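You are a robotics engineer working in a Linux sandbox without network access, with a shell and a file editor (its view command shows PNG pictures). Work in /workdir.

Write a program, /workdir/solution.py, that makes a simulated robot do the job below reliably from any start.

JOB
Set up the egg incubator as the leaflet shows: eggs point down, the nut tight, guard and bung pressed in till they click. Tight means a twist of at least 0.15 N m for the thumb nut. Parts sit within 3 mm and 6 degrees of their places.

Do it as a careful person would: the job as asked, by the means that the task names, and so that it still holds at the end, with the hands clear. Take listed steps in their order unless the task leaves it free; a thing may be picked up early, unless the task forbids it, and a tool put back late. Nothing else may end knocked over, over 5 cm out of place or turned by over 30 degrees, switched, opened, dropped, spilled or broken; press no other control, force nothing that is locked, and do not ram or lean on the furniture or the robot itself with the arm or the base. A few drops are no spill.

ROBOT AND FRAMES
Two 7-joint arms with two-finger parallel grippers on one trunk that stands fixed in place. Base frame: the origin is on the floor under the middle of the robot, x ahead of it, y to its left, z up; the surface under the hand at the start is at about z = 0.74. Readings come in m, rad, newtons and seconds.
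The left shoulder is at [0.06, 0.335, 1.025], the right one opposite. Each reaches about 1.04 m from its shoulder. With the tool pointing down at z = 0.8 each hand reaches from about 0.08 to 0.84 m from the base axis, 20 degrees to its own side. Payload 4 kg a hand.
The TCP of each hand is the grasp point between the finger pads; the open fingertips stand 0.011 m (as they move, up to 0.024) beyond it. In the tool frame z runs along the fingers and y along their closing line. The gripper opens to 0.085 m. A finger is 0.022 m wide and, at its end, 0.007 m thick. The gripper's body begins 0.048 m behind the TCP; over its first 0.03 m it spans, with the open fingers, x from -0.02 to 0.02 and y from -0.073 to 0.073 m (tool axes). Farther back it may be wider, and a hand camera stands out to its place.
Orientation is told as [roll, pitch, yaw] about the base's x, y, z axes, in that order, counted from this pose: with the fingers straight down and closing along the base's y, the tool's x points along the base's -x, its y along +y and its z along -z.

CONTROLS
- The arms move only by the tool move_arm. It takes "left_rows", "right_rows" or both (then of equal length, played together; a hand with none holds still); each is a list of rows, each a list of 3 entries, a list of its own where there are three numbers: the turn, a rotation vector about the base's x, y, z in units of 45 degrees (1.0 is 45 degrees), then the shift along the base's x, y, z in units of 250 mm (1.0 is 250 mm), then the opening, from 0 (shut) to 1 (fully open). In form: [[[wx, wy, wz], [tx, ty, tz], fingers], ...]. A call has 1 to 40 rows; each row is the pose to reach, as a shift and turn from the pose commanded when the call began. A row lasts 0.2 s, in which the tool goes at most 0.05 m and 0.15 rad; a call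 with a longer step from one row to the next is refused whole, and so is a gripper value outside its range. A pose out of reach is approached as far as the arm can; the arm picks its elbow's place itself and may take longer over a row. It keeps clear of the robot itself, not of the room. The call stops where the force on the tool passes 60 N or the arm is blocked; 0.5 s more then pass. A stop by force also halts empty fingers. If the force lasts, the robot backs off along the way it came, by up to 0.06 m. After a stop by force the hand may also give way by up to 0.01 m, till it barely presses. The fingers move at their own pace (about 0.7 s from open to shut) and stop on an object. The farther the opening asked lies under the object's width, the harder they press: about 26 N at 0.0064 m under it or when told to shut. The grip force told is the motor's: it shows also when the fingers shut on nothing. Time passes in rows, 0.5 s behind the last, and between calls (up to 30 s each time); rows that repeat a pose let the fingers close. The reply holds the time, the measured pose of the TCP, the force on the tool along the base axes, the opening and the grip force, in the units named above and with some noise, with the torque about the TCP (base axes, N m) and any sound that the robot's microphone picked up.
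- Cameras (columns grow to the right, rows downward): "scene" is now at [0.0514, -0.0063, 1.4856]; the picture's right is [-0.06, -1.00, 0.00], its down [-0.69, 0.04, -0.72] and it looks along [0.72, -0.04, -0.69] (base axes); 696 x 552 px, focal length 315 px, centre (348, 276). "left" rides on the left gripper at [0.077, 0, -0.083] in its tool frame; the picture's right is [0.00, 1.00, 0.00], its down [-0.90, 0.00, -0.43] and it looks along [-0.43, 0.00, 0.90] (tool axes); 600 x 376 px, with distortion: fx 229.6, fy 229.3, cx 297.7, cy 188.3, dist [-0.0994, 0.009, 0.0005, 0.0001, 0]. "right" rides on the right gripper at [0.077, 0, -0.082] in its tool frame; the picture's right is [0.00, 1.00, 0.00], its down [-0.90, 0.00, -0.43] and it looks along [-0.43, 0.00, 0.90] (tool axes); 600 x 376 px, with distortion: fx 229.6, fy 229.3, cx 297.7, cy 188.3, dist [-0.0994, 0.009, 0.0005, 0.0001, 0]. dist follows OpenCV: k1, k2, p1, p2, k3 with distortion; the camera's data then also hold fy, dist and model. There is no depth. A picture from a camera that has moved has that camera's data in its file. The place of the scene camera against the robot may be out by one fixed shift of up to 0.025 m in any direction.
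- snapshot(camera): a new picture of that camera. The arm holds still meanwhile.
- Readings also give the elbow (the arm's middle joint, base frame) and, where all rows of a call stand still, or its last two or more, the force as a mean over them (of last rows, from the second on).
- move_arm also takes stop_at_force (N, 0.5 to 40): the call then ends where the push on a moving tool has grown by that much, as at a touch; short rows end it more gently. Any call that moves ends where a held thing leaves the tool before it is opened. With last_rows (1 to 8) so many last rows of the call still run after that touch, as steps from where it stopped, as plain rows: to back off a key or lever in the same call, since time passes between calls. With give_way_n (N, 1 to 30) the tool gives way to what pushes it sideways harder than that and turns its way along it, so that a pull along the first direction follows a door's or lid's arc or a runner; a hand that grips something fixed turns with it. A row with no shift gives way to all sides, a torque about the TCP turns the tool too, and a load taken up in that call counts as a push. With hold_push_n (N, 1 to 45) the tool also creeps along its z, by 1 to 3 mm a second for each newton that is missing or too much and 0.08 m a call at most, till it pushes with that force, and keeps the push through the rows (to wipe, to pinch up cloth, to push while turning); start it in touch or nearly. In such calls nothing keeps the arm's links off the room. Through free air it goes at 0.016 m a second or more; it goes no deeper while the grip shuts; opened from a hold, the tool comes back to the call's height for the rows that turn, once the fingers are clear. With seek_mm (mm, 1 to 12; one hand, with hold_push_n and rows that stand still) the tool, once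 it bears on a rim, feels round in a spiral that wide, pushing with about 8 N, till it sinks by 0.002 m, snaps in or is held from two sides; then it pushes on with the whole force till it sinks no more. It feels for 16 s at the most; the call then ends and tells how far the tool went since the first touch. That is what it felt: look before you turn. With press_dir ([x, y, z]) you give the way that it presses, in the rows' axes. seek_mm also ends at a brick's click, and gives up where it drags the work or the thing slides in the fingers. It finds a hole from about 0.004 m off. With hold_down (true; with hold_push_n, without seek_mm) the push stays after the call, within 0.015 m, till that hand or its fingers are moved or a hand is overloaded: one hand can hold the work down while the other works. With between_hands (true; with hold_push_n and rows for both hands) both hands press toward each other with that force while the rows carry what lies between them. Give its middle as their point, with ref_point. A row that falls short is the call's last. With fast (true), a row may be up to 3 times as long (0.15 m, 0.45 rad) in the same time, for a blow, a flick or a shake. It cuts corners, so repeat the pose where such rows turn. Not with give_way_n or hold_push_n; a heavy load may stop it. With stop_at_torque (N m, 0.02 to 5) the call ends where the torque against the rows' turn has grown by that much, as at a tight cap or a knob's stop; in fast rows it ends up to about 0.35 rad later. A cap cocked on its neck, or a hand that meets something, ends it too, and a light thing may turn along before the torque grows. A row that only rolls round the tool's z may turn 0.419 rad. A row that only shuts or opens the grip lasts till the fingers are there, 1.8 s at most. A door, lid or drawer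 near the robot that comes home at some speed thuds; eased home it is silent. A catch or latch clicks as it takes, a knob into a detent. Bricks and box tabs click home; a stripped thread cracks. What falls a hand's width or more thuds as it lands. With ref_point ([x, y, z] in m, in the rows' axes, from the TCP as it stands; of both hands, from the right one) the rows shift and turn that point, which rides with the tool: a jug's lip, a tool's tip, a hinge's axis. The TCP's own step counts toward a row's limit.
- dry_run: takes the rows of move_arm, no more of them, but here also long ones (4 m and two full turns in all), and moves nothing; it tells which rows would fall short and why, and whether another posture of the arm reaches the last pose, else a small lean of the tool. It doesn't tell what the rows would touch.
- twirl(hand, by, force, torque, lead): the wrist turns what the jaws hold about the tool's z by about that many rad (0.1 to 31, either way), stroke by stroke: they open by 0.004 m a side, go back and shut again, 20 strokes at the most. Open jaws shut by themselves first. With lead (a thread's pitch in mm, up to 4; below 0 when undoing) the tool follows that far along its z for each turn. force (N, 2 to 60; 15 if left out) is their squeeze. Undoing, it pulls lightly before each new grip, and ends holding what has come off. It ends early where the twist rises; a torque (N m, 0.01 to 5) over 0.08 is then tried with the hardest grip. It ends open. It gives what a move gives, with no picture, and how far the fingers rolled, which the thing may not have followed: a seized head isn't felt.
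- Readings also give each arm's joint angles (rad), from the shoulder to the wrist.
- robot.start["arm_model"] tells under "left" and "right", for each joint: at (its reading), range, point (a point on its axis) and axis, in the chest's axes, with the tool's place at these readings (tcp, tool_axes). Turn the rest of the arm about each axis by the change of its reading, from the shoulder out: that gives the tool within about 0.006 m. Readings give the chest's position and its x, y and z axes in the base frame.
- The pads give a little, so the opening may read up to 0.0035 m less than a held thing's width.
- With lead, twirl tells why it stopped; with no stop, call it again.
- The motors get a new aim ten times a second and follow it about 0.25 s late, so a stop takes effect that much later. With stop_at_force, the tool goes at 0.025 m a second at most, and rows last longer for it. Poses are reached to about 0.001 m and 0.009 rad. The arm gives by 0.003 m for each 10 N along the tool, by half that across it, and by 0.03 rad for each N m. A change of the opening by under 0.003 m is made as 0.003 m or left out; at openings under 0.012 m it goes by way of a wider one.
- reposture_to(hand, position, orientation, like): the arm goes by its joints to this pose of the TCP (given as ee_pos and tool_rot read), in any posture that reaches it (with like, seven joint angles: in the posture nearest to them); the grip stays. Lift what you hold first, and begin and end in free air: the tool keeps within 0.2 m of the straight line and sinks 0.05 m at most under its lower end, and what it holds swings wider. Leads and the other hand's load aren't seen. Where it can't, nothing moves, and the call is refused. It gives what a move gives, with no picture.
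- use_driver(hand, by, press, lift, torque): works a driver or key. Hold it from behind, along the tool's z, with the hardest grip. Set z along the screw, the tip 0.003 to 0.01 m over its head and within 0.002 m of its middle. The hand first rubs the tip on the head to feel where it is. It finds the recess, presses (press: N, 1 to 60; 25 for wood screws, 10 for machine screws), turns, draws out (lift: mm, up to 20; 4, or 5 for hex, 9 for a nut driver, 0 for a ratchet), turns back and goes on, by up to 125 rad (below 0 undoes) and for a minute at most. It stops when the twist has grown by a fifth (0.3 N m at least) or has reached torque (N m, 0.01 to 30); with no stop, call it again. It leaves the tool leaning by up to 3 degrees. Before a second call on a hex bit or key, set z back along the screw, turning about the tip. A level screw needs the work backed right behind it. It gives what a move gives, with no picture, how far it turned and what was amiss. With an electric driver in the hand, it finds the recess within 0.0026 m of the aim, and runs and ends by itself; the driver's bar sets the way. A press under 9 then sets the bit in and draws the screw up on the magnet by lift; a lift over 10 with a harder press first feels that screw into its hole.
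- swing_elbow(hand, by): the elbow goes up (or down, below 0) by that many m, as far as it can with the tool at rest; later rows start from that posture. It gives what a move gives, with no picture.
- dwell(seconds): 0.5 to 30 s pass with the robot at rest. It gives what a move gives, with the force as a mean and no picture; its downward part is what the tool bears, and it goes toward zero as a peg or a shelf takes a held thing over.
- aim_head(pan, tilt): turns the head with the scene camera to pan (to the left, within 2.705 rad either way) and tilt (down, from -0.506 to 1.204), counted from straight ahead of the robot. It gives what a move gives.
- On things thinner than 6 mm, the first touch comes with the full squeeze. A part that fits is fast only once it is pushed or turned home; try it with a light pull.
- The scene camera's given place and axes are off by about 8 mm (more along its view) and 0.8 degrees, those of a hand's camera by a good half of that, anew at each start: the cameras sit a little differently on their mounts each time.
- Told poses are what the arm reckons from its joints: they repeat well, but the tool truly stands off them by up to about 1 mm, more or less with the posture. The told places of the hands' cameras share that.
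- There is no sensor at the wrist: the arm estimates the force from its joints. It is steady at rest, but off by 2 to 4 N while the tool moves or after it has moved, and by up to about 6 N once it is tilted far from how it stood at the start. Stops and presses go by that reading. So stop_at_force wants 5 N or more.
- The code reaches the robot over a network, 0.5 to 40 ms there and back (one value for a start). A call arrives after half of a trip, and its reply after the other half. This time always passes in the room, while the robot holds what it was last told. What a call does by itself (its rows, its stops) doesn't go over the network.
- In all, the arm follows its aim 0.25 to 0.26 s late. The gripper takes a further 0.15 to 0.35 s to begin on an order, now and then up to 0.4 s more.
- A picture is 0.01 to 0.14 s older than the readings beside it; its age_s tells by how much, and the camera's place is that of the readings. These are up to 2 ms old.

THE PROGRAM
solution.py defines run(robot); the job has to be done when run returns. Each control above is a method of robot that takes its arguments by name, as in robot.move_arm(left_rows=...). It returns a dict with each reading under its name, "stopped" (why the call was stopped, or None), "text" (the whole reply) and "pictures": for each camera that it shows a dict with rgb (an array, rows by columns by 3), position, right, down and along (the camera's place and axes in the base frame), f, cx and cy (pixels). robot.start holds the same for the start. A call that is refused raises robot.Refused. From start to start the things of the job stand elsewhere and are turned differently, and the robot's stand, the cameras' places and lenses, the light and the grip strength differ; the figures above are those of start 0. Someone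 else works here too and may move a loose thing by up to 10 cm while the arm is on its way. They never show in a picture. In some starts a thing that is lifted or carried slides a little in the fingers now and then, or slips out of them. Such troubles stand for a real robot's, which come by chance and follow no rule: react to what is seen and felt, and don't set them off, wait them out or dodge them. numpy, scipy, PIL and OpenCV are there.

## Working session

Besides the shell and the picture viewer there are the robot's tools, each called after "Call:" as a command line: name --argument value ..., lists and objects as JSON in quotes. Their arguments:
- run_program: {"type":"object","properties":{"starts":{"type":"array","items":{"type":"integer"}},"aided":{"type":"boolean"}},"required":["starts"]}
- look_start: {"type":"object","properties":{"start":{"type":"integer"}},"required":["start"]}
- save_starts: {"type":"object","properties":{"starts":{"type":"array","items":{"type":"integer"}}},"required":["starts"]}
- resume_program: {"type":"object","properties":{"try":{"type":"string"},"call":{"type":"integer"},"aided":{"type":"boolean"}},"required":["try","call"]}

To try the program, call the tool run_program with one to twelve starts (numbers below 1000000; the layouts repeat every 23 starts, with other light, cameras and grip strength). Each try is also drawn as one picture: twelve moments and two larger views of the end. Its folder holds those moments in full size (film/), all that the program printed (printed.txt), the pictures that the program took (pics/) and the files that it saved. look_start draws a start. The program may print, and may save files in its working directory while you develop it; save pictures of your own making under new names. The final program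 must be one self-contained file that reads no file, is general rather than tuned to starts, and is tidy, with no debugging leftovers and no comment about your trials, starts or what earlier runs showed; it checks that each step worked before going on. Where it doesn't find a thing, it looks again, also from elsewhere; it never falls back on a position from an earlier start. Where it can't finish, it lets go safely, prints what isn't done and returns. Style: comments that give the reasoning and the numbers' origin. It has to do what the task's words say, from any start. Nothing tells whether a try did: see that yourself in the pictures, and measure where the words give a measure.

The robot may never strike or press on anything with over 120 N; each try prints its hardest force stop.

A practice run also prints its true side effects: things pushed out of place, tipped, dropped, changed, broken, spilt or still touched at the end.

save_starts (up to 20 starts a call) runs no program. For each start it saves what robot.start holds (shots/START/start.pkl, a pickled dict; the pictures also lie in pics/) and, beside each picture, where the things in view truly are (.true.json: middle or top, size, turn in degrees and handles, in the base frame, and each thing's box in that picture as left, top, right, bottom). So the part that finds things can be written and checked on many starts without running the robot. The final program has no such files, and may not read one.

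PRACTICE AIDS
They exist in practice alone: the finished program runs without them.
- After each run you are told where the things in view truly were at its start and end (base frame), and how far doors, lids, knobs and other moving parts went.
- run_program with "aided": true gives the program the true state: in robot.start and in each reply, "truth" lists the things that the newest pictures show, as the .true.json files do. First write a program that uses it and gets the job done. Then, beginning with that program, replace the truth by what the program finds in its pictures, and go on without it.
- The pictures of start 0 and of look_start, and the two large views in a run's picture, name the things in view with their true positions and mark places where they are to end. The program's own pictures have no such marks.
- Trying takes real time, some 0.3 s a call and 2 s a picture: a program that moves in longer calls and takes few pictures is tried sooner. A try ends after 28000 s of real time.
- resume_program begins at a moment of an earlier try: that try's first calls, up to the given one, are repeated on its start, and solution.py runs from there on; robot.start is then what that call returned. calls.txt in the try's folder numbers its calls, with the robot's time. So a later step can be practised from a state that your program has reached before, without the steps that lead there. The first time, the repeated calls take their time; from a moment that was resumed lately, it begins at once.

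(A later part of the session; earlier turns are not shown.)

```bash
cd /workdir && cat src/p3_arm.py
```

```text
# ---------------------------------------------------------------------------------------------------------------
# Moving
# ---------------------------------------------------------------------------------------------------------------

DOWN = np.diag([-1.0, 1.0, -1.0])                       # the tool's axes at roll = pitch = yaw = 0
UPPER_ARM, FOREARM, WRIST = 0.4208, 0.3143, 0.3095      # between the joints of arm_model, and on to the TCP
FULL_OPENING = 85 * MM
ROW_SHIFT, ROW_TURN = 0.042, 0.13                       # a little under what one row may take
SIGHT = np.linspace([77, 0, -83], [15, 0, -10], 8) * MM     # the camera's line of sight to the fingertips
HOVER = 70 * MM                                         # from this high the camera's axis meets the grasp point
PARKED = 0.445, 0.98                                    # so far out and so high, the upper arm leans by 0.35 rad


def tool_axes(angles):
    return Rotation.from_euler('xyz', angles).as_matrix() @ DOWN


def tool_angles(R):
    return Rotation.from_matrix(R @ DOWN).as_euler('xyz')


def rotation_between(R0, R1):
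    return Rotation.from_matrix(R1 @ R0.T).as_rotvec()


def dot(a, b):
    return np.sum(a * b, -1)


def barrier(x, easy, limit):
    """A cost that is 0 up to `easy`, grows to 1 at `limit` and is infinite beyond."""
    return np.where((x - limit) * (limit - easy) > 0, np.inf, ramp(x, easy, limit) ** 2)


def crowding(R, p, points, things):
    """The cost of the hand's points being near things, at each of the poses (R, p); infinite at a touch."""
    world = points @ R.transpose(0, 2, 1) + p[:, None]
    cost = np.where(world[..., 2].min(1) < TABLE + 2.5 * MM, np.inf, 0.0)
    for thing in things:
        near = np.isfinite(cost) & (np.linalg.norm(p - thing.middle, axis=1) < thing.shape.radius + 0.2)
        if near.any():
            gap = thing.gap(world[near], 25 * MM).min(1)
            cost[near] += np.where(gap < 1.5 * MM, np.inf, 5 * (np.exp(-gap / (5 * MM)) - np.exp(-5)))
    return cost


def clearance(R, p, points, things):
    """How far the hand's points are from anything, and from the table, at each of the poses (R, p)."""
    world = points @ R.transpose(0, 2, 1) + p[:, None]
    height = world[..., 2].min(1) - TABLE
    return np.min([thing.gap(world).min(1) for thing in things] + [height], 0), height


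class Arm:
    """One arm with its gripper and camera. R and p are the tool's pose as last told."""

    def __init__(self, robot, side):
        self.robot, self.side, self.camera = robot, side, Camera()
        self.outward = 1 if side == 'left' else -1
        start = robot.start
        self.shoulder = start['chest position'] + np.dot(start['arm_model'][side]['point'][1], start['chest axes'])
        self.read(start)
        self.asked = min(self.opening, FULL_OPENING)
        self.load = None        # the thing in the fingers, in the tool's frame
        self.width = self.grasp = self.illusion = self.origin = None      # of that grip: see Job.take
        self.parked = self.clicked = self.dropped = False

    def read(self, reply):
        self.reply, self.stopped = reply, reply['stopped']
        self.R, self.p = tool_axes(reply[self.side + '_tool_rot']), np.array(reply[self.side + '_ee_pos'])
        self.opening, self.squeeze = reply[self.side + '_opening'], reply[self.side + '_grip_force']
        self.joints = reply[self.side + '_joint angles']

    def call(self, control, **arguments):
        self.parked = False
        try:
            reply = getattr(self.robot, control)(**arguments)
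        except self.robot.Refused as refusal:
            raise Trouble(f'the {self.side} arm refused to move ({refusal})')
        self.read(reply)
        self.dropped |= 'left the tool' in (self.stopped or '')
        self.clicked |= any(line.startswith('heard') and ('snap' in line or 'click' in line)
                            for line in reply['text'].splitlines())

    @property
    def held(self):
        return self.load.moved(self.R, self.p)

    def look(self):
        picture = self.robot.snapshot(camera=self.side)['pictures'][self.side]
        return View(picture, self.camera, self.R, self.p, self.opening, self.load and self.held)

    def posture(self, R, p):
        """For tool poses, with the elbow at its highest: how far the wrist is from the shoulder, and the joints."""
        y, z = R[..., 1], R[..., 2]
        wrist = p - WRIST * z - self.shoulder
        span = np.linalg.norm(wrist, axis=-1)
        heading = np.arctan2(wrist[..., 1], wrist[..., 0])
        elbow = np.arccos(np.clip((span ** 2 - UPPER_ARM ** 2 - FOREARM ** 2) / (2 * UPPER_ARM * FOREARM), -1, 1))
        rise = np.arcsin(wrist[..., 2] / span)
        rise = rise + np.arctan2(FOREARM * np.sin(elbow), UPPER_ARM + FOREARM * np.cos(elbow))
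        level = np.stack([np.cos(heading), np.sin(heading), 0 * heading], -1)
        forearm = level * np.cos(rise - elbow)[..., None] + UP * np.sin(rise - elbow)[..., None]
        hinge, across = np.cross(forearm, z), np.cross(UP, level)
        roll = np.arctan2(dot(np.cross(across, hinge), forearm), dot(across, hinge))
        bend = np.arccos(np.clip(dot(forearm, z), -1, 1))
        twist = np.arctan2(dot(np.cross(hinge, y), z), -dot(hinge, y))
        return span, heading, np.pi / 2 - rise, elbow, roll, bend, twist

    def strain(self, R, p):
        """The cost of holding the tool at these poses; the limits leave room for the elbow to be elsewhere."""
        span, heading, _, _, roll, bend, twist = self.posture(R, p)
        return (3 * barrier(span, 0.68, 0.728) + barrier(span, 0.42, 0.3)
                + 2 * barrier(-self.outward * heading, 35 * DEG, 62 * DEG)      # across the trunk
                + 2 * barrier(bend, 1.75, 1.96) + 2 * barrier(bend * np.cos(roll), 0.7, 0.25)
                + 2 * barrier(np.abs(twist), 1.9, 2.7))

    def effort(self, R, p, points, things):
        """The cost of working at these poses, coming from straight above."""
        cost = self.strain(R, p) / 2 + self.strain(R, p + HOVER * UP) / 2
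        # An upright tool sees best, and level jaws don't press a thing into what it stands on.
        cost += 3 * barrier(np.arccos(np.clip(-R[:, 2, 2], -1, 1)), 0, 56 * DEG)
        cost += 3 * barrier(np.abs(R[:, 2, 1]), 0, np.sin(32 * DEG))
        possible = np.isfinite(cost)
        cost[possible] += crowding(R[possible], p[possible], points, things)
        sight = SIGHT @ R.transpose(0, 2, 1) + p[:, None]
        cost += 5 * np.any([thing.gap(sight).min(1, initial=1) < 3 * MM for thing in things], 0)
        return cost

    def follow(self, poses, **options):
        """Plays poses that are one row apart; tells whether the tool came to the last."""
        while poses:
            # A row's turn counts from where its call began, so a call has to end before half a turn.
            axes = [self.R] + [R for R, _ in poses[:40]]
            turned = np.cumsum([np.linalg.norm(rotation_between(a, b)) for a, b in zip(axes, axes[1:])])
            part, poses = poses[:np.sum(turned < 2.8)], poses[np.sum(turned < 2.8):]
            rows = [[(rotation_between(self.R, R) / (45 * DEG)).tolist(), ((p - self.p) / 0.25).tolist(),
                     self.asked / FULL_OPENING] for R, p in part]
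            self.call('move_arm', **{self.side + '_rows': rows}, **options)
            R, p = part[-1]
            short, askew = np.linalg.norm(p - self.p), np.linalg.norm(rotation_between(self.R, R))
            if self.stopped or short > 6 * MM or askew > 0.02:
                return False
        return True

    def move(self, R, p, step=20 * MM, **options):
        """Goes straight to a pose, `step` in each row."""
        shift, rotation = p - self.p, rotation_between(self.R, R)
        count = int(max(np.linalg.norm(shift) / step, np.linalg.norm(rotation) / (step * ROW_TURN / ROW_SHIFT))) + 1
        shares = np.r_[np.arange(1, count + 1) / count, 1]
        return self.follow([(turn(rotation * s) @ self.R, self.p + shift * s) for s in shares], **options)

    def descend(self, R, p, heights):
        """Comes down over p by stages. Each takes out the error of the last, and the joints keep their sense,
        whereas going back and forth would leave up to 1 mm of play each time."""
        for height in heights:
            self.move(R, p + height * UP)

    def rise(self, by=HOVER):
        """Goes straight up, and draws in toward the shoulder if the arm is too short for that."""
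        p = self.p + by * UP
        inward = unit((self.shoulder - p) * [1, 1, 0])
        while by > 0 and self.posture(self.R, p)[0] > 0.732:
            p = p + 2 * MM * inward
        return self.move(self.R, p, 15 * MM)

    def press(self, R, p, travel, force):
        """Presses straight down on something that the fingertips touch at p, and that may sink by `travel`.

        The joints give. On a rigid top d m from the shoulder, the tool lags its aim by (0.33 + 1.1 d^2) mm a newton,
        and outward by a third of that. The aim leads by as much, or the force would be 20 degrees off the vertical.
        """
        away = (p - self.shoulder) * [1, 1, 0]
        lag = (0.33 + 1.1 * away @ away) * MM * (UP + unit(away) / 3)
        # The rows go on for 5 N more, so that it is the force that ends the call.
        self.move(R, p - travel * UP - (force + 5) * lag, 1.2 * MM, stop_at_force=force)

    def set_opening(self, opening):
        self.asked = float(np.clip(opening, 0, FULL_OPENING))
        self.follow([(self.R, self.p)])

    def points(self):
        """Points on the hand and on its load, in the tool's frame."""
        points = [hand_points(self.opening)[::2], hand_points(self.asked)[1::2]]
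        if self.load:
            shape = self.load.shape
            points += [skin(c, h, 15 * MM) @ self.load.R.T + self.load.p for c, h in zip(shape.centres, shape.halves)]
        return np.vstack(points)

    def route(self, R, p, things):
        """The cheapest of some ways to a pose: up, across while turning, and down, drawn in as far as is needed."""
        start, change = tool_angles(self.R), tool_angles(R) - tool_angles(self.R)
        # The last joint can't pass half a turn either way, which decides the way round for the yaw.
        (_, heading, *_), (_, new_heading, *_, twist) = self.posture(self.R, self.p), self.posture(R, p)
        expected = twist + self.outward * self.joints[6] + new_heading - heading
        change[2] = expected + wrap(change[2] - expected)
        points = self.points()
        ends, best = np.array([self.p, p]), (np.inf, None)
        inward = unit((self.shoulder - ends) * [1, 1, 0])
        leeway = np.maximum(np.linalg.norm(self.shoulder - ends, axis=1) - 0.35, 0)
        for detour, lift, draw in sorted((lift + draw / 2, lift, draw) for lift in (0, 0.02, 0.04, 0.07, 0.1, 0.14, 0.2)
                                         for draw in (0, 0.03, 0.07, 0.12, 0.2)):
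            if 20 * detour >= best[0]:
                break
            corner = ends + inward * np.minimum(draw, leeway)[:, None]
            corner[:, 2] = np.maximum(ends[:, 2], ends[:, 2].min() + lift)
            angles, places, crossing = [], [], []
            for a, b, s0, s1 in ((self.p, corner[0], 0, 0), (corner[0], corner[1], 0, 1), (corner[1], p, 1, 1)):
                count = max(np.linalg.norm(b - a) / ROW_SHIFT, np.abs(change).sum() * (s1 - s0) / ROW_TURN)
                if count > 0.02:
                    # Each leg's last pose comes twice, so that the arm doesn't cut the corner.
                    s = np.r_[np.arange(1, int(count) + 2) / (int(count) + 1), 1][:, None]
                    angles.append(start + change * (s0 + (s1 - s0) * s)), places.append(a + (b - a) * s)
                    crossing += [s1 > s0] * len(s)
            if not places:
                return [(R, p)]
            axes, places = tool_axes(np.vstack(angles)), np.vstack(places)
            span, _, upper, _, roll, bend, _ = self.posture(axes, places)
            gap, height = clearance(axes, places, points, things)
            # Something may have been moved unseen, so the way across passes over the tallest loose thing, an egg.
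            low = height[crossing].min(initial=1)
            cost = (20 * detour + 40 * np.exp(-gap.min() / (8 * MM)) + 8 * np.exp(-gap / (10 * MM)).sum()
                    + 8 * ramp(low, 80 * MM, 50 * MM) + 100 * max(0.1 - upper.min(), 0)       # see unwind
                    + 10 * ramp(span, 0.715, 0.74).max() ** 2 + 50 * (span > 0.735).sum()
                    + 10 * ramp(bend, 1.85, 2.05).max() ** 2 + 10 * ramp(bend * np.cos(roll), 0.5, 0.1).max() ** 2)
            if gap.min() > 2 * MM and cost < best[0]:
                best = cost, list(zip(axes, places))
        if best[1] is None:
            raise Trouble(f'there is no free way for the {self.side} hand')
        return best[1]

    def travel(self, R, p, things):
        """Goes to a pose over the things. The controller lets the elbow drift, which may leave the tool short."""
        for _ in range(4):
            if clearance(self.R[None], self.p[None], self.points(), things)[0] < 4 * MM:
                self.rise(25 * MM)
        for retry in range(3):
            if retry == 2 or self.joints[1] < -0.1:
                self.unwind(things)
            elif retry == 1:
                self.call('swing_elbow', hand=self.side, by=0.1)
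            arrived = self.follow(self.route(R, p, things))
            self.check_load()
            if arrived:
                return
        raise Trouble(f'the {self.side} arm did not reach {np.round(p, 2)}')

    def aside(self, distance, height):
        """An upright tool pose out of the other arm's way, this far from the shoulder, with the wrist untwisted."""
        heading = self.outward * 40 * DEG
        xy = self.shoulder[:2] + distance * np.array([np.cos(heading), np.sin(heading)])
        return tool_axes([0, 0, heading + np.pi]), np.r_[xy, height]

    def park(self, things):
        if not self.parked:
            self.travel(*self.aside(*PARKED), things)
            self.parked = True

    def unwind(self, things):
        """Gives the arm its usual posture back.

        Where the upper arm is upright, joints 1 and 3 share an axis. Passing there, the shoulder may flip over, after
        which joint 1 runs into its end; and only there can it be turned back without the tool swinging wide.
        """
        self.follow(self.route(*self.aside(0.3, 1.03), things))
        self.check_load()
        self.call('swing_elbow', hand=self.side, by=0.2)
        R, p = self.aside(*PARKED)
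        _, heading, upper, elbow, _, bend, _ = self.posture(R, p)
        with contextlib.suppress(Trouble):      # if this is refused, the present posture may still do
            self.call('reposture_to', hand=self.side, position=p.tolist(), orientation=tool_angles(R).tolist(),
                      like=[float(q) for q in (-self.outward * heading, upper, 0, elbow, 0, bend, 0)])

    def lost_load(self):
        """Empty fingers go on to the opening asked, where the motor's force ends unless they are shut."""
        return self.load is not None and (self.dropped or self.squeeze < 4 or self.opening < self.width - 4.5 * MM)

    def check_load(self):
        if self.lost_load():
            raise Trouble(f'the {self.load.kind} slipped out of the fingers')


# ---------------------------------------------------------------------------------------------------------------
# Choosing how to take and set down a thing
# ---------------------------------------------------------------------------------------------------------------

# Where a kind is gripped (mm): the place on its axis, its width there, how far past it the fingertips should reach.
# The second places on pot, nut and bung keep the fingers off the table when such a part has fallen upside down.
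GRIPS = {'pot': [((0, 0, 26), 46, 12), ((0, 0, 13), 46, 9)], 'guard': [((0, 0, 19), 16, 7)],
         'plate': [((-31, 0, 22), 16, 12)], 'nut': [((0, 0, 15), 26, 6), ((0, 0, 9.5), 26, 6)],
         'egg': [((0, 0, EGG_WAIST), 42.6, 9)], 'cover': [((0, 0, 80), 12, 8)],
         'bung': [((0, 0, 14), 26.6, 5), ((0, 0, 7.5), 26.6, 6)],
         'thermometer': [((0, 0, 39.7), 30, 5), ((0, 0, 14), 3.2, 6)]}
# A part that has rolled against something leaves no room for a finger beside it, but can be taken by its ends.
# Of the thermometer it is the ends of the head, with one finger above the stem.
END_GRIPS = {'pot': ((0, 0, 18), 36, 9), 'nut': ((0, 0, 11), 22, 9), 'egg': ((0, 0, 28.5), 56.5, 9),
             'bung': ((0, 0, 10), 20, 9), 'thermometer': ((0, 0, 39.7), 13.5, -4)}
SPINS = np.arange(0, 360, 15) * DEG
ROOM = 12 * MM, 7 * MM      # how much wider than a thing the fingers open to take it, and to let it go


def is_round(kind):
    return kind not in ('plate', 'cover')


class Holds:
    """All the ways to hold a kind of thing, as tool poses in its frame, indexed by [way, spin about its axis].

    If they can, the jaws close across the thing's axis: then the tool can lean without tilting the thing.
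    """

    def __init__(self, kind):
        spins = np.array([0, np.pi]) if kind == 'cover' else SPINS
        grips = [(*grip, 0, pitch, k) for k, grip in enumerate(GRIPS[kind]) for pitch in np.arange(-180, 180, 7.5)]
        if kind in END_GRIPS:
            grips += [(*END_GRIPS[kind], roll, 0, 4) for roll in (-90, 90)]
        ways = [(np.array(centre) * MM, width * MM, depth * share * MM, roll * DEG, pitch * DEG,
                 cost + 3 * (1 - share) ** 2)
                for centre, width, depth, roll, pitch, cost in grips for share in (1, 0.65, 0.35)]
        self.centre, self.width, depth, roll, self.pitch, cost = map(np.array, zip(*ways))
        angles = np.stack(np.broadcast_arrays(roll[:, None], self.pitch[:, None], spins), -1)
        self.R = tool_axes(angles.reshape(-1, 3)).reshape(len(ways), len(spins), 3, 3)
        beyond = depth - np.array([finger_reach(width) for width in self.width])
        self.p = self.centre[:, None] + self.R[..., 2] * beyond[:, None, None]
        self.cost = np.repeat(cost[:, None], len(spins), 1)
        if kind == 'plate':
            # Jaws that close along the plate keep it from tipping about its post, and the camera then sees past
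            # its side; over its long end the camera would see nothing else.
            self.cost += 2 * self.R[..., 0, 0] ** 2 + 3 * ramp(self.R[..., 0, 0], 0.3, 0.7)
        for way, width in enumerate(self.width):
            # The hand must be clear of the rest of the thing; for a round thing one spin tells for all.
            some = slice(1) if is_round(kind) else slice(None)
            world = open_hand(width, ROOM[1]) @ self.R[way, some].transpose(0, 2, 1) + self.p[way, some, None]
            self.cost[way] += np.where(SHAPES[kind].distance(world).min(1) < 1.5 * MM, np.inf, 0)

    def efforts(self, arms, thing, others, room):
        """The cost of each hold on the thing where it is, indexed by [arm, way, spin]."""
        R, p = thing.R @ self.R, thing.p + self.p @ thing.R.T
        cost = np.full((len(arms),) + self.cost.shape, np.inf)
        for width in np.unique(self.width):
            chosen = np.isfinite(self.cost) & (self.width == width)[:, None] & (R[..., 2, 2] < -0.5)
            for k, arm in enumerate(arms):
                cost[k][chosen] = arm.effort(R[chosen], p[chosen], open_hand(width, room), others)
        return cost


@functools.lru_cache(None)
def open_hand(width, room):
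    """The hand's points around a thing; the fingertips are taken as far out as they come when they close."""
    return hand_points(width + room) + UP * (finger_reach(width) - finger_reach(width + room))


holds_of = functools.lru_cache(None)(Holds)


class Plan:
    """The best hand and hold to bring a thing to a goal, given the efforts at both ends."""

    def __init__(self, arms, thing, goal, taking, setting):
        holds = holds_of(thing.kind)
        total = taking + holds.cost + (setting.min(2, keepdims=True) if is_round(thing.kind) else setting)
        total += np.array([0.3 * arm.parked for arm in arms])[:, None, None]
        k, way, spin = np.unravel_index(np.argmin(total), total.shape)
        self.thing, self.goal, self.arm, self.cost = thing, goal, arms[k], total[k, way, spin]
        self.R, self.p = holds.R[way, spin], holds.p[way, spin]
        self.width, self.centre = holds.width[way], holds.centre[way]

    def tool(self):
        return self.thing.R @ self.R, self.thing.p + self.thing.R @ self.p


def free_spots(thing, others, near, count):
    """Roomy places on the table, well within both arms' reach, from `near` outward."""
    grid = np.mgrid[0.32:0.63:0.02, -0.5:0.36:0.02, TABLE + 0.015:TABLE + 1].reshape(3, -1).T
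    room = np.min([other.distance(grid) for other in others], 0) - thing.shape.radius
    merit = np.where(room > 15 * MM, np.minimum(room, 0.09) - 0.12 * np.linalg.norm(grid - near, axis=1), -np.inf)
    spots = []
    while len(spots) < count and np.isfinite(merit.max()):
        spots.append(grid[np.argmax(merit), :2])
        merit[np.linalg.norm(grid[:, :2] - spots[-1], axis=1) < 0.15] = -np.inf
    return spots


def resting_places(thing, others, near):
    """Poses in which the thing can be put down for a fresh grip."""
    places = []
    for xy in free_spots(thing, others, near, 3):
        for tilt, height in RESTS.get(thing.kind, [(0, thing.shape.middle[2] / MM)]):
            # It is put down upright, on its side, or as it is; but an egg isn't stood on its point on the bare table.
            if 75 < tilt <= 90 or (abs(tilt * DEG - thing.tilt) < 0.2 if tilt else thing.kind != 'egg'):
                turnable = 0 < tilt < 180 or not is_round(thing.kind)
                places += [resting(thing.kind, xy, yaw, (tilt, height)) for yaw in (SPINS[::3] if turnable else [0])]
    return places + holder_seats(thing.kind, others)


def plan_move(arms, parts, goals, things, failed):
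    """The best next move toward getting one of the parts into one of the goals (the first is preferred).

    Where no single hold serves at both ends, the move ends at a resting place from which the next one can.
    Holds like the failed ones, tool poses (R, p), are shunned. There is no plan if no part can be taken.
    """
    holds = holds_of(parts[0].kind)

    def efforts(thing, part, room):
        return holds.efforts(arms, thing, [t for t in things if t is not part], room)

    @functools.lru_cache(None)
    def setting(k, inside):
        # A part that is in the incubator already, but badly, isn't in its own way.
        cost = efforts(goals[k].released(), inside, ROOM[1]) + goals[k].reluctance
        if goals[k].kind == 'thermometer':
            cost += 1.5 * ramp(holds.pitch, 5 * DEG, 30 * DEG)[:, None]     # the head would hide the stem
        return cost

    def shunned(part):
        return sum(8 * (np.sum(part.R @ holds.R * R, (2, 3)) > 1 + 2 * np.cos(40 * DEG))
                   for R, p in failed if np.linalg.norm(p - part.middle) < 60 * MM)

    def onward(part, taking):
        inside = part if any(np.linalg.norm(part.p - goal.p) < 0.15 for goal in goals) else None
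        best = None
        for k, goal in enumerate(goals):
            plan = Plan(arms, part, goal, taking, setting(k, inside))
            best = plan if best is None or plan.cost < best.cost else best
            if best.cost < 5:
                break
        return best

    for room in ROOM:
        takings = [efforts(part, part, room) + shunned(part) for part in parts]
        plans = [onward(part, taking) for part, taking in zip(parts, takings)]
        for k, part in enumerate(parts):
            # An awkward direct move is weighed against two easy ones, but not while another part goes easily.
            if plans[k].cost > 12 and (part.tilt > 0.5 or min(plan.cost for plan in plans) > 12):
                for place in resting_places(part, [t for t in things if t is not part], (part.p + goals[0].p) / 2):
                    there = efforts(place, part, ROOM[0])
                    plan = Plan(arms, part, place, takings[k], there)
                    if plan.cost + 4 < plans[k].cost:
                        # If no move leads on from there either, it still helps that the part is more upright,
                        # or at least out in the open somewhere else.
                        righted, elsewhere = part.tilt - place.tilt, np.linalg.norm(part.p - place.p) > 0.08
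                        hope = 40 if righted > 0.7 else 80 if righted > -0.7 and elsewhere else np.inf
                        plan.cost += 4 + min(onward(part, there).cost, hope)
                        plans[k] = min(plans[k], plan, key=lambda p: p.cost)
        # Lying parts go first: the tool has to lean to set them upright, which takes room.
        best = min(plans, key=lambda plan: plan.cost - 20 * (plan.thing.tilt > 0.5))
        if np.isfinite(best.cost):
            best.room = room
            return best
    return None
```

```bash
cd /workdir && cat src/p2_vision.py
```

```text
# ---------------------------------------------------------------------------------------------------------------
# Seeing
# ---------------------------------------------------------------------------------------------------------------

class Camera:
    """What is learnt about a hand camera during the run."""

    def __init__(self):
        self.told = None             # its axes and place in the tool's frame, as its first picture tells them
        self.mount = np.zeros(6)     # true place less told place: shift and rotation in the camera's axes
        self.table_colour = None     # all colours are judged against the table's, which cancels the light's cast
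        self.calibrated = False


def lookup(image, uv):
    """The image's values at points uv (..., 2), interpolated."""
    flat = uv.reshape(-1, 2).astype(np.float32)
    padded = np.vstack([flat, np.zeros((512 - len(flat) % 512, 2), np.float32)]).reshape(-1, 512, 2)
    values = cv2.remap(image, padded, None, cv2.INTER_LINEAR, borderMode=cv2.BORDER_REPLICATE)
    return values.reshape((-1,) + image.shape[2:])[:len(flat)].reshape(uv.shape[:-1] + image.shape[2:])


class View:
    """A picture of a hand camera, with the camera's place and the hand that hides part of it."""

    def __init__(self, picture, camera, tool_R, tool_p, opening, held=None):
        self.rgb, self.camera, self.held = picture['rgb'], camera, held
        if camera.told is None:
            u, _, vt = np.linalg.svd(np.array([picture['right'], picture['down'], picture['along']]).T)
            camera.told = tool_R.T @ u @ vt, tool_R.T @ (picture['position'] - tool_p)
        # The told places of camera and tool differ by up to 1 mm. Only the tool's is used, so that both agree.
        self.told_R, self.told_p = tool_R @ camera.told[0], tool_p + tool_R @ camera.told[1]
        self.focal = np.array([picture['f'], picture.get('fy', picture['f'])])
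        self.centre = np.array([picture['cx'], picture['cy']])
        self.dist = np.array(picture.get('dist', np.zeros(5)), float)
        self.hand = Thing('hand', tool_R, tool_p, Shape(hand_solids(opening)[:11]))

    @property
    def R(self):
        return self.told_R @ turn(self.camera.mount[3:])

    @property
    def p(self):
        return self.told_p + self.told_R @ self.camera.mount[:3]

    def pixels(self, local):
        depth = np.maximum(local[..., 2], 5 * MM)
        x, y = local[..., 0] / depth, local[..., 1] / depth
        k1, k2, p1, p2, k3 = self.dist
        r2 = x * x + y * y
        bend = 1 + r2 * (k1 + r2 * (k2 + r2 * k3))
        return np.stack([x * bend + 2 * p1 * x * y + p2 * (r2 + 2 * x * x),
                         y * bend + p1 * (r2 + 2 * y * y) + 2 * p2 * x * y], -1) * self.focal + self.centre

    def project(self, points):
        return self.pixels((points - self.p) @ self.R)

    def shows(self, points, border=6):
        local = (points - self.p) @ self.R
        uv = self.pixels(local)
        ahead = np.hypot(local[..., 0], local[..., 1]) < 1.9 * local[..., 2]
        return ahead & np.all((uv > border) & (uv < np.array(self.rgb.shape[1::-1]) - border), -1)

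    def free_of_hand(self):
        """1 where the picture isn't hidden by the fingers or by what they hold."""
        return self.mask_for(tuple(self.camera.mount))

    # The maps below take 1 to 5 MB each, so only the latest are kept.
    @functools.lru_cache(32)
    def mask_for(self, mount):
        mask = np.ones(self.rgb.shape[:2], np.float32)
        for thing in filter(None, (self.hand, self.held)):
            for centre, half in zip(thing.shape.centres[thing.shape.opaque], thing.shape.halves[thing.shape.opaque]):
                points = skin(centre, half + 3 * MM, 20 * MM) @ thing.R.T + thing.p
                uv = self.project(points[self.shows(points, -200)])
                if len(uv):
                    cv2.fillConvexPoly(mask, cv2.convexHull(uv.astype(np.int32)), 0)
        return mask

    def log_colour(self):
        smooth = cv2.GaussianBlur(self.rgb.astype(np.float32), (0, 0), 1.0) + 4
        red, green, blue = np.log(smooth).transpose(2, 0, 1)
        return np.dstack([red - green, blue - green, green])

    @functools.lru_cache(32)
    def colour(self, name):
        """How well each pixel has this colour, 0 to 1. The limits lie midway between the parts' colours."""
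        a, b, light = (self.log_colour() - self.camera.table_colour).astype(np.float32).transpose(2, 0, 1)
        grey = ramp(b - a, 0.13, 0.24) * ramp(b - a, 0.75, 0.55)
        tan = ramp(b, -0.04, -0.11) * ramp(b, -0.75, -0.55) * ramp(a, 0.5, 0.35)
        return {
            'yellow': lambda: ramp(b, -0.45, -0.7) * ramp(np.abs(a), 0.35, 0.2),
            'blue': lambda: ramp(b - a, 0.6, 0.9) * ramp(b, 0.2, 0.35),
            'green': lambda: ramp(a, -0.3, -0.5) * ramp(b, 0.2, 0.05),
            'white': lambda: grey * ramp(light, 0.1, 0.4),
            # The nut is glossy: its top looks anything from black to as light as the white guard.
            'grey': lambda: np.maximum(grey, ramp(light, -0.9, -1.3) * ramp(b - a, 0, 0.1) * ramp(b - a, 0.75, 0.55)),
            'shell': lambda: tan * ramp(a, 0.02, 0.065),
            'wood': lambda: tan * ramp(a, 0.09, 0.05) * ramp(a, -0.2, -0.1) * ramp(light, -0.2, 0.1),
            'table': lambda: ramp(np.hypot(a, b - 0.02), 0.15, 0.1) * ramp(np.abs(light), 0.6, 0.45),
            'metal': lambda: metal_map(a, b, light),
        }[name]().astype(np.float32)

    @functools.lru_cache(16)
    def channel(self, name):
        """A mix of red, green and blue in which a part stands out. 'any' keeps brightness and both hues;
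        'hue' plays brightness down, since the shading of an egg is steeper than its edge in the shadow."""
        r, g, b = (self.rgb * np.float32(100 / np.exp(self.camera.table_colour[2]))).transpose(2, 0, 1)
        return np.ascontiguousarray({
            'yellow': lambda: g - b, 'green': lambda: g - r, 'blue': lambda: b - r,
            'white': lambda: np.minimum(np.minimum(r, g), b), 'light': lambda: (r + g + b) / 3,
            'dark': lambda: -(r + g + b) / 3, 'any': lambda: np.dstack([(r + g + b) / 3, r - g, g - b]),
            'hue': lambda: np.dstack([0.15 * (r + g + b), r - g, g - b]),
        }[name](), np.float32)

    @functools.lru_cache(14)
    def slopes(self, name, blur):
        smooth = np.atleast_3d(cv2.GaussianBlur(self.channel(name), (0, 0), blur))
        return [np.ascontiguousarray(g).squeeze() for g in np.gradient(smooth, axis=(1, 0))]


def metal_map(a, b, light):
    """Polished steel mirrors the room: it is greyer than the table just around it, and lighter or darker."""
    def local(x):
        return x - cv2.resize(cv2.medianBlur(cv2.resize(x, None, fx=1 / 12, fy=1 / 12), 5), x.shape[::-1])

    greyer, lighter = local(b - a), local(light)
    dull = ramp(b - a, 0.7, 0.5) * ramp(b - a, -0.05, 0.03) * ramp(a, -0.5, -0.4)       # not blue, yellow or green
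    return ramp(greyer + 0.15 * np.abs(lighter), 0.04, 0.16) * dull


def learn_table_colour(views):
    """The table fills most of the area before the robot, so its colour is the median there."""
    grid = np.mgrid[0.3:0.8:0.01, -0.5:0.45:0.01, TABLE:TABLE + 0.5].reshape(3, -1).T
    found = []
    for view in views:
        uv = view.project(grid[view.shows(grid)])
        found.append(lookup(view.log_colour(), uv)[lookup(view.free_of_hand(), uv) > 0.5])
    found = np.vstack(found)
    near = np.linalg.norm((found - np.median(found, 0))[:, :2], axis=1) < 0.1
    views[0].camera.table_colour = np.median(found[near], 0)


RAY_STEPS = np.cumsum(np.r_[2, np.linspace(1.5, 5, 44)]) * MM


def hidden(view, points, thing, others):
    """Which points of a thing lie behind something.

    Each line of sight is followed from the point for 150 mm, and from the camera as far as hand and load reach.
    """
    rays = unit(view.p - points)
    steps = points[:, None] + rays[:, None] * RAY_STEPS[:, None]
    blocked = np.zeros(len(points), bool)
    for other in [thing] + [o for o in others if o is not thing]:
        to_other = other.middle - points
        along = np.clip(np.sum(to_other * rays, 1), 0, RAY_STEPS[-1])
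        near = ~blocked & (np.linalg.norm(to_other - along[:, None] * rays, axis=1) < other.shape.radius + 2 * MM)
        if near.any():
            # A line of sight grazes the thing's own surface, and begins on whatever the thing touches.
            margin = -0.7 * MM if other is thing else np.minimum(0.15 * RAY_STEPS - 1.5 * MM, 1.2 * MM)
            # What lies under the cover shows through one pane; through two, little is left.
            under = np.all(np.abs((thing.middle - other.p) @ other.R)[:2] < other.shape.high[:2])
            blocked[near] = np.any(other.distance(steps[near], under) < margin, 1)
    margin = 1.5 * MM if view.camera.calibrated else 6 * MM
    for other, reach in ((view.hand, 0.146), (view.held, 0.26)):
        if other and other is not thing:
            out = np.arange(0.05, reach, 3 * MM)
            before = out < np.linalg.norm(points - view.p, axis=1)[:, None] - 2 * MM
            blocked |= np.any((other.distance(view.p - rays[:, None] * out[:, None], True) < margin) & before, 1)
    return blocked


class Edges:
    """Points on the outlines of a thing as a view should show them, with the outward normals in the picture."""

    def __init__(self, view, thing, others):
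        R, p = view.R, view.p
        points, ahead, index = [np.zeros((0, 3))], [np.zeros((0, 3))], [np.zeros(0, int)]
        for k, outline in enumerate(thing.shape.outlines):
            world = outline.points @ thing.R.T + thing.p
            local = (world - p) @ R
            if local[:, 2].min() < 10 * MM:
                continue
            flat = local[:, :2] / local[:, 2:] * view.focal
            i = cv2.convexHull(flat.astype(np.float32), returnPoints=False)[:, 0]
            j = np.roll(i, -1)
            lengths = np.linalg.norm(flat[j] - flat[i], axis=1)
            ends = np.r_[0, np.cumsum(lengths)]
            along = np.arange(outline.gap / 2, ends[-1], max(outline.gap, ends[-1] / 400))
            e = np.searchsorted(ends, along) - 1
            i, j, t = i[e], j[e], (along - ends[e]) / lengths[e]
            t = t * local[i, 2] / (t * local[i, 2] + (1 - t) * local[j, 2])
            keep = outline.points[i, 2] * (1 - t) + outline.points[j, 2] * t > outline.above
            points.append((world[i] + (world[j] - world[i]) * t[:, None])[keep])
            ahead.append(unit(world[j] - world[i])[keep])
            index.append(np.full(keep.sum(), k))
        points, ahead, index = np.vstack(points), np.vstack(ahead), np.concatenate(index)
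        self.total = max(len(points), 1)
        keep = view.shows(points)
        if keep.any():
            keep[keep] = ~hidden(view, points[keep], thing, others)
        self.view, self.points, self.index = view, points[keep], index[keep]
        self.uv = view.project(self.points)
        tangent = unit(view.project(self.points + 0.1 * MM * ahead[keep]) - self.uv)
        self.normals = np.c_[tangent[:, 1], -tangent[:, 0]]
        self.groups = [(thing.shape.outlines[k], self.index == k) for k in np.unique(self.index)]
        # Through the cover edges stay sharp, but colours fade.
        self.coloured = view.held is None or view.held.kind != 'cover'
        # Pixels per metre by which each point moves in the picture as it moves along the base's axes.
        self.motion = np.stack([view.project(self.points + 0.1 * MM * axis) - self.uv for axis in np.eye(3)], -1) / (
            0.1 * MM)

    def measure(self, reach):
        """Finds the real edge along each normal: its offset (px) and a weight that is 0 where there is none."""
        offsets, weights = np.zeros(len(self.uv)), np.zeros(len(self.uv))
        s = np.arange(-reach - 1.5, reach + 1.6, 0.25)
        for outline, chosen in self.groups:
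            uv, n = self.uv[chosen], self.normals[chosen]
            line = uv[:, None] + n[:, None] * s[:, None]
            image = self.view.channel(outline.channel)
            profile = sum(lookup(image, line + k * n[:, None, ::-1] * [-1, 1]) for k in (-1, 0, 1)) / 3
            slope = 4 * gaussian_filter1d(profile, 2.5, axis=1, order=1, mode='nearest')
            slope = np.linalg.norm(slope, axis=2) if image.ndim == 3 else -outline.sign * slope
            merit = np.tanh(slope / 25) * np.exp(-0.5 * (s / reach) ** 2)
            if outline.colour and self.coloured:
                merit = merit * (0.15 + lookup(self.view.colour(outline.colour), line - 2 * outline.sign * n[:, None]))
            peak = (slope[:, 1:-1] >= slope[:, :-2]) & (slope[:, 1:-1] > slope[:, 2:])
            k, row = np.argmax(merit[:, 1:-1] * peak, 1) + 1, np.arange(len(uv))
            before, top, after = slope[row, k - 1], slope[row, k], slope[row, k + 1]
            offsets[chosen] = s[k] + 0.25 * np.clip((after - before) / np.maximum(
                2 * (2 * top - before - after), 1e-6), -1, 1)
            # The grain of the pictures alone gives slopes of 1 to 2 grey levels a pixel.
            weights[chosen] = ramp(top, 2, 6) * peak[row, k - 1]
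        return offsets, weights

    def colour_match(self):
        match = np.ones(len(self.uv))
        for outline, chosen in self.groups:
            if outline.colour and self.coloured:
                beside = self.uv[chosen] - 2.5 * outline.sign * self.normals[chosen]
                match[chosen] = ramp(lookup(self.view.colour(outline.colour), beside), -0.1, 0.5)
        return match


def loose(shift, rise, tilt, spin=0):
    """The ways in which a fit is free, as columns of shift and turn, one sigma (mm and degrees) each."""
    return np.diag([shift * MM, shift * MM, rise * MM, tilt * DEG, tilt * DEG, spin * DEG])


def on_table(thing):
    """The freedom of a thing on a level surface."""
    turns = thing.kind in ('base', 'plate', 'cover', 'stand', 'block') or 0.5 < thing.tilt < np.pi - 0.5
    return loose(10, 0, 0, 10 * turns)


def fit(thing, views, others=(), reaches=(4, 2.5, 1.5), freedom=None, calibrate=False):
    """Moves the thing (and, to calibrate, the camera on its mount) until its outlines lie on the pictures' edges.

    Sets and returns thing.score, the share of the outline in sight that an edge of the right colour confirms.
    """
    if not views:
        return rate(thing, views)
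    freedom = on_table(thing) if freedom is None else freedom
    mount_sigma = np.r_[[6 * MM] * 3, [0.6 * DEG] * 3] * calibrate
    camera = views[0].camera
    gone = np.r_[np.zeros(6), camera.mount / np.maximum(mount_sigma, 1e-9) * calibrate]
    for reach in reaches:
        rows, offsets, weights = [], [], []
        for view in views:
            edges = Edges(view, thing, others)
            push = np.einsum('ni,nij->nj', edges.normals, edges.motion)
            own = np.c_[push, np.cross(edges.points - thing.middle, push)] @ freedom
            mount = -np.c_[push @ view.R, np.cross(edges.points - view.p, push) @ view.R] * mount_sigma
            offset, weight = edges.measure(reach)
            rows.append(np.c_[own, mount]), offsets.append(offset), weights.append(weight)
        rows, offsets, weights = np.vstack(rows), np.concatenate(offsets), np.concatenate(weights)
        step = np.zeros(12)
        for scale in np.linspace(reach, 0.25 * reach, 6):
            # Neighbouring points err alike, so each counts as if it were good to a whole pixel only.
            w = weights / (1 + ((offsets - rows @ step) / scale) ** 2)
            step = np.linalg.solve(rows.T @ (rows * w[:, None]) + np.eye(12), rows.T @ (w * offsets) - gone)
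        gone += step
        move = freedom @ step[:6]
        thing.shift(move[:3], move[3:])
        camera.mount = camera.mount + mount_sigma * step[6:]
    return rate(thing, views, others)


def fit_either_end(thing, views, others, reaches, freedom):
    """As fit, but an egg is also tried end for end. From above both ends look much alike, so that has to fit
    clearly better."""
    fit(thing, views, others, reaches, freedom)
    if thing.kind == 'egg':
        flipped = Thing('egg', thing.R @ turn([np.pi, 0, 0]), thing.at(0, 0, 2 * EGG_WAIST))
        if fit(flipped, views, [t for t in others if t is not thing], reaches, freedom) > thing.score + 0.12:
            vars(thing).update(vars(flipped))


def rate(thing, views, others=()):
    """The share of the visible outline that the pictures confirm; thing.seen is the share that is visible."""
    good = count = total = 0
    for view in views:
        edges = Edges(view, thing, others)
        offsets, weights = edges.measure(2)
        good += np.sum(weights * np.exp(-0.5 * (offsets / 0.9) ** 2) * edges.colour_match())
        count, total = count + len(offsets), total + edges.total
    thing.score, thing.seen, thing.evidence = good / (count + 5), count / max(total, 1), good - 0.35 * count
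    return thing.score


def outline_shift(view, thing, moved):
    """By how many pixels (root mean square) the visible outline of a thing shifts if it takes another pose."""
    edges = Edges(view, thing, [])
    uv = view.project((edges.points - thing.p) @ thing.R @ moved.R.T + moved.p)
    return np.sqrt(np.sum(np.sum((uv - edges.uv) * edges.normals, 1) ** 2) / (len(uv) + 1))


def slide(thing, views, others, radius):
    """Slides the thing over a grid on the table to where its outlines meet the most edges; returns that merit."""
    step = max(radius / 9, 1.0 * MM)
    grid = np.mgrid[-radius:radius + step / 2:step, -radius:radius + step / 2:step].reshape(2, -1).T
    merit, count = np.zeros(len(grid)), 0
    for view in views:
        edges = Edges(view, thing, others)
        blur = float(np.clip(np.round(0.5 * step * view.focal[0] / np.linalg.norm(thing.middle - view.p)), 1, 3))
        count += len(edges.uv)
        for outline, chosen in edges.groups:
            n = edges.normals[chosen]
            uv = edges.uv[chosen] + np.einsum('nij,gj->gni', edges.motion[chosen][..., :2], grid)
            gx, gy = [lookup(g, uv).reshape(uv.shape[:2] + (-1,)) for g in view.slopes(outline.channel, blur)]
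            across, along = gx * n[:, :1] + gy * n[:, 1:], gx * n[:, 1:] - gy * n[:, :1]
            across = np.linalg.norm(across, axis=2) if gx.shape[2] > 1 else -outline.sign * across[..., 0]
            value = np.tanh(np.maximum(across - 0.7 * np.linalg.norm(along, axis=2), 0) * blur / 6)
            if outline.colour:
                value *= 0.25 + 0.75 * lookup(view.colour(outline.colour), uv - 2.5 * outline.sign * n)
            merit += value.sum(1)
    thing.shift(np.r_[grid[np.argmax(merit)], 0])
    return merit.max() / (count + 10)


CELL = 3 * MM
AREA = np.moveaxis(np.mgrid[0.18:1.05:CELL, -0.85:0.75:CELL], 0, -1)
REACH = np.hypot(AREA[..., 0], np.abs(AREA[..., 1]) - 0.335) < 0.98        # of a leaning tool, from either shoulder


def top_map(views, colour, height):
    """The colour seen from above on a level plane, over AREA; steep and near views count most."""
    points = np.dstack([AREA, np.full(AREA.shape[:2], TABLE + height)])
    total, weights = np.zeros(AREA.shape[:2]), np.zeros(AREA.shape[:2])
    for view in views:
        uv, away = view.project(points), points - view.p
        weight = (0.3 * np.abs(away[..., 2]) / np.sum(away ** 2, 2)) ** 3
        weight = np.minimum(weight, 1) * view.shows(points, 2) * lookup(view.free_of_hand(), uv)
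        total += weight * lookup(view.colour(colour), uv)
        weights += weight
    return (total / (weights + 2e-3)).astype(np.float32)


def around(point, radius):
    return np.linalg.norm(AREA - point[:2], axis=2) < radius


def find_table(views):
    """The cells of AREA that are on the table: on three sides its colour ends at a rim, all along a straight line."""
    plain, (x, y) = top_map(views, 'table', 0) > 0.5, (AREA[:, 0, 0], AREA[0, :, 1])
    ends = y[(plain[(x > 0.25) & (x < 0.8)].mean(0) < 0.1) & (np.abs(y) > 0.4)]
    front = x[(plain[:, np.abs(y) < 0.45].mean(1) < 0.1) & (x < 0.3)].max(initial=x[0])
    right, left = ends[ends < 0].max(initial=y[0]), ends[ends > 0].min(initial=y[-1])
    return (x > front + 10 * MM)[:, None] & (y > right + 10 * MM) & (y < left - 10 * MM)


def match_patch(picture, area, inside, border, yaws, count, spacing):
    """The best places (merit, xy, yaw) in an area for a patch with colour at inside(x, y), none at border(x, y)."""
    span = np.arange(-80, 81) * CELL
    x, y = np.meshgrid(span, span, indexing='ij')
    merit, which = np.full(area.shape, -1.0), np.zeros(area.shape)
    for yaw in yaws:
        u, v = np.cos(yaw) * x + np.sin(yaw) * y, np.cos(yaw) * y - np.sin(yaw) * x
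        plus, minus = inside(u, v), border(u, v) & ~inside(u, v)
        cut = min(np.argmax((plus | minus).any(0)), np.argmax((plus | minus).any(1)))
        kernel = (plus / plus.sum() - minus / minus.sum())[cut:161 - cut, cut:161 - cut]
        match = cv2.filter2D(picture, -1, kernel.astype(np.float32), borderType=cv2.BORDER_CONSTANT)
        better = area & (match > merit)
        merit[better], which[better] = match[better], yaw
    found = []
    for _ in range(count):
        cell = np.unravel_index(np.argmax(merit), merit.shape)
        found.append((merit[cell], AREA[cell], which[cell]))
        merit[around(AREA[cell], spacing)] = -1
    return found


def covered(things, height):
    """The cells of AREA that these things stand on."""
    mask = np.zeros(AREA.shape[:2], bool)
    for thing in things:
        near = around(thing.middle, thing.shape.radius)
        points = np.c_[AREA[near], np.full(near.sum(), TABLE + height)]
        mask[near] |= thing.distance(points) < 2 * MM
    return mask


def best_views(views, point, count=3):
    """The views that show a point best: from near, and clear of the fingers."""
    ring = point + circle(0, 0, 0, 0.02, 6)
    merits = [np.mean(view.shows(ring) * lookup(view.free_of_hand(), view.project(ring)))
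              / np.linalg.norm(point - view.p) for view in views]
    return [views[k] for k in np.argsort(merits)[::-1][:count] if merits[k] > 0.3 * max(merits)]


def guesses(kind, xy, yaw, things):
    """The poses that a thing seen at about xy may have, each with whether it is free to slide."""
    if len(SHAPES[kind].patch) == 4:
        return [(resting(kind, xy, yaw + flip), True) for flip in (0, np.pi)[:1 if kind in ('stand', 'block') else 2]]
    poses = []
    for rest in RESTS.get(kind, [None]):
        lying = rest is not None and 0 < rest[0] < 180
        poses += [(resting(kind, xy, a, rest), True) for a in np.arange(0, 360, 20 if lying else 360) * DEG]
    return poses + [(seat, False) for seat in holder_seats(kind, things) if np.linalg.norm(seat.p[:2] - xy) < 30 * MM]


def identify(kind, xy, yaw, views, things, lift):
    """The pose near xy that fits the views best, as a list that is empty if there is none."""
    views = best_views(views, np.r_[xy, TABLE + SHAPES[kind].patch[1] * MM], 4 if SHAPES[kind].radius > 0.1 else 3)
    if not views:
        return []
    near = [t for t in things if np.linalg.norm(t.middle[:2] - xy) < t.shape.radius + SHAPES[kind].radius + 0.1]
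    ranked = []
    for thing, free in guesses(kind, xy, yaw, near):
        thing.shift(lift * UP)
        merit = slide(thing, views, near, (14 if free else 3) * MM)
        if not free or all(t.distance(thing.middle) > 7 * MM for t in near):
            ranked.append((merit, thing))
    ranked.sort(key=lambda entry: -entry[0])
    # The best of each way to rest is fitted, and the runner-up too, since a lying thing may lie end for end.
    best_of_rest = {(round(t.tilt, 1), round(t.middle[2], 3)): t for _, t in ranked[::-1]}
    finalists = [t for m, t in ranked if m > 0.6 * ranked[0][0] and t in best_of_rest.values()]
    for thing in list(finalists):
        if 0.5 < thing.tilt < np.pi - 0.5:
            finalists.append(thing.copy())
            finalists[-1].shift(np.zeros(3), UP * np.pi)
    for thing in finalists:
        fit(thing, views, near)
    # Things stand upright far more often than not, so another pose has to fit clearly better.
    return sorted(finalists, key=lambda t: t.evidence * (1.08 if t.tilt < 0.1 else 1))[-1:]


# The least score that confirms a thing where it is expected. Glass and wood give only part of their outline;
# nut and thermometer have no colour of their own, so shadows fit them more easily.
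ENOUGH = {'cover': 0.3, 'stand': 0.3, 'base': 0.35, 'block': 0.35, 'nut': 0.45, 'thermometer': 0.46}
# Among many places some fit by chance, so a search has to do better by this much: from afar, and from close by.
FROM_AFAR, FROM_NEAR = 0.18, 0.08


def enough(thing, margin=0):
    return thing.score > ENOUGH.get(thing.kind, 0.42) + margin


def sure(thing, margin):
    """Whether a search has found the thing; a mere sliver of outline fits any edge."""
    return enough(thing, margin) and thing.seen > 0.3


def patches(kind, views, things, area, count, lift):
    """The best places (merit, xy, yaw) for a kind's coloured patch, apart from the known things."""
    colour, height, half_x, *half_y = SHAPES[kind].patch
    a = half_x * MM
    picture = top_map(views, colour, height * MM + lift)
    holders = {'egg': 'stand', 'thermometer': 'block'}.get(kind)
    picture[covered([t for t in things if t.kind != holders], lift + 5 * MM)] = 0
    picture[covered([t for t in things if t.kind == kind], lift + height * MM)] = 0
    if not half_y:
        return match_patch(picture, area, lambda u, v: np.hypot(u, v) < a, lambda u, v: np.hypot(u, v) < a + 12 * MM,
                           [0.0], count, 1.5 * a)
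    b = half_y[0] * MM
    return match_patch(picture, area, lambda u, v: (np.abs(u) < a) & (np.abs(v) < b),
                       lambda u, v: (np.abs(u) < a + 15 * MM) & (np.abs(v) < b + 15 * MM),
                       np.arange(0, 180, 3) * DEG, count, 1.5 * a)


def search(kind, views, things, area, count=1, lift=0):
    """The best places in an area, `lift` above the table, for `count` things of a kind, and up to two runners-up."""
    seeds = patches(kind, views, things, area, count + (7 if kind == 'thermometer' else 4), lift)
    seeds = [(xy, yaw) for merit, xy, yaw in seeds if merit > max(0.08, 0.3 * seeds[0][0])]
    if kind == 'thermometer':
        # In its block it shows its dial, and little steel.
        seeds = [(seat.p[:2], 0) for seat in holder_seats(kind, things)] + seeds
    found = []
    for xy, yaw in seeds:
        if sum(t.score > 0.65 for t in found) < count:
            found += identify(kind, xy, yaw, views, things + [t for t in found if t.score > 0.55], lift)
    found.sort(key=lambda t: -t.score)
    return [t for k, t in enumerate(found)
            if all(np.linalg.norm(t.middle - better.middle) > 30 * MM for better in found[:k])][:count + 2]


def fit_leaning(thing, views, others):
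    """A copy of the thing, fitted as if it might rest on others in any way."""
    thing = thing.copy()
    fit_either_end(thing, views, others, (12, 8, 6, 4, 2.5, 1.5), loose(10, 10, 10, 10))
    if thing.points[:, 2].min() < TABLE - 4 * MM:
        thing.score = thing.evidence = 0
    return thing


def search_leaning(kind, views, things, area):
    """The best pose for a plate or cover that has fallen onto other things, as a list that may be empty.

    Pictures from different sides agree on its coloured patch only at the right height. Every tilt is tried there.
    """
    height = SHAPES[kind].patch[1] * MM
    (merit, xy, yaw), lift = max(((patches(kind, views, [], area, 1, lift)[0], lift)
                                  for lift in np.arange(10, 80, 15) * MM), key=lambda seed: seed[0][0])
    point, ranked = np.r_[xy, TABLE + lift + height], []
    views = best_views(views, point)
    leans = np.vstack([circle(0, 0, 0, tilt * DEG, n) for tilt, n in ((0, 1), (11, 6), (22, 10), (33, 12))])
    for lean, flip in itertools.product(leans, (0, np.pi) if merit > 0.1 else ()):
        R = turn(lean) @ turn(UP * (yaw + flip))
        thing = Thing(kind, R, point - R @ UP * height)
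        ranked.append((slide(thing, views, [], 18 * MM), thing))
    finalists = [fit_leaning(thing, views, things) for _, thing in sorted(ranked, key=lambda entry: -entry[0])[:6]]
    return sorted(finalists, key=lambda thing: thing.score)[-1:]


def find_leaflet(views):
    """The leaflet's lower edge is the long line where the table turns white, at the far side."""
    merit, xy, yaw = match_patch(top_map(views, 'white', 5 * MM), AREA[..., 0] > 0.6,
                                 lambda u, v: (u > 0) & (u < 20 * MM) & (np.abs(v) < 0.21),
                                 lambda u, v: (u > -20 * MM) & (u < 20 * MM) & (np.abs(v) < 0.235),
                                 np.arange(-20, 21, 2) * DEG, 1, 0)[0]
    return [Thing('leaflet', turn(UP * yaw) @ turn([0, 24 * DEG, 0]), np.r_[xy, TABLE])] if merit > 0.25 else []
```

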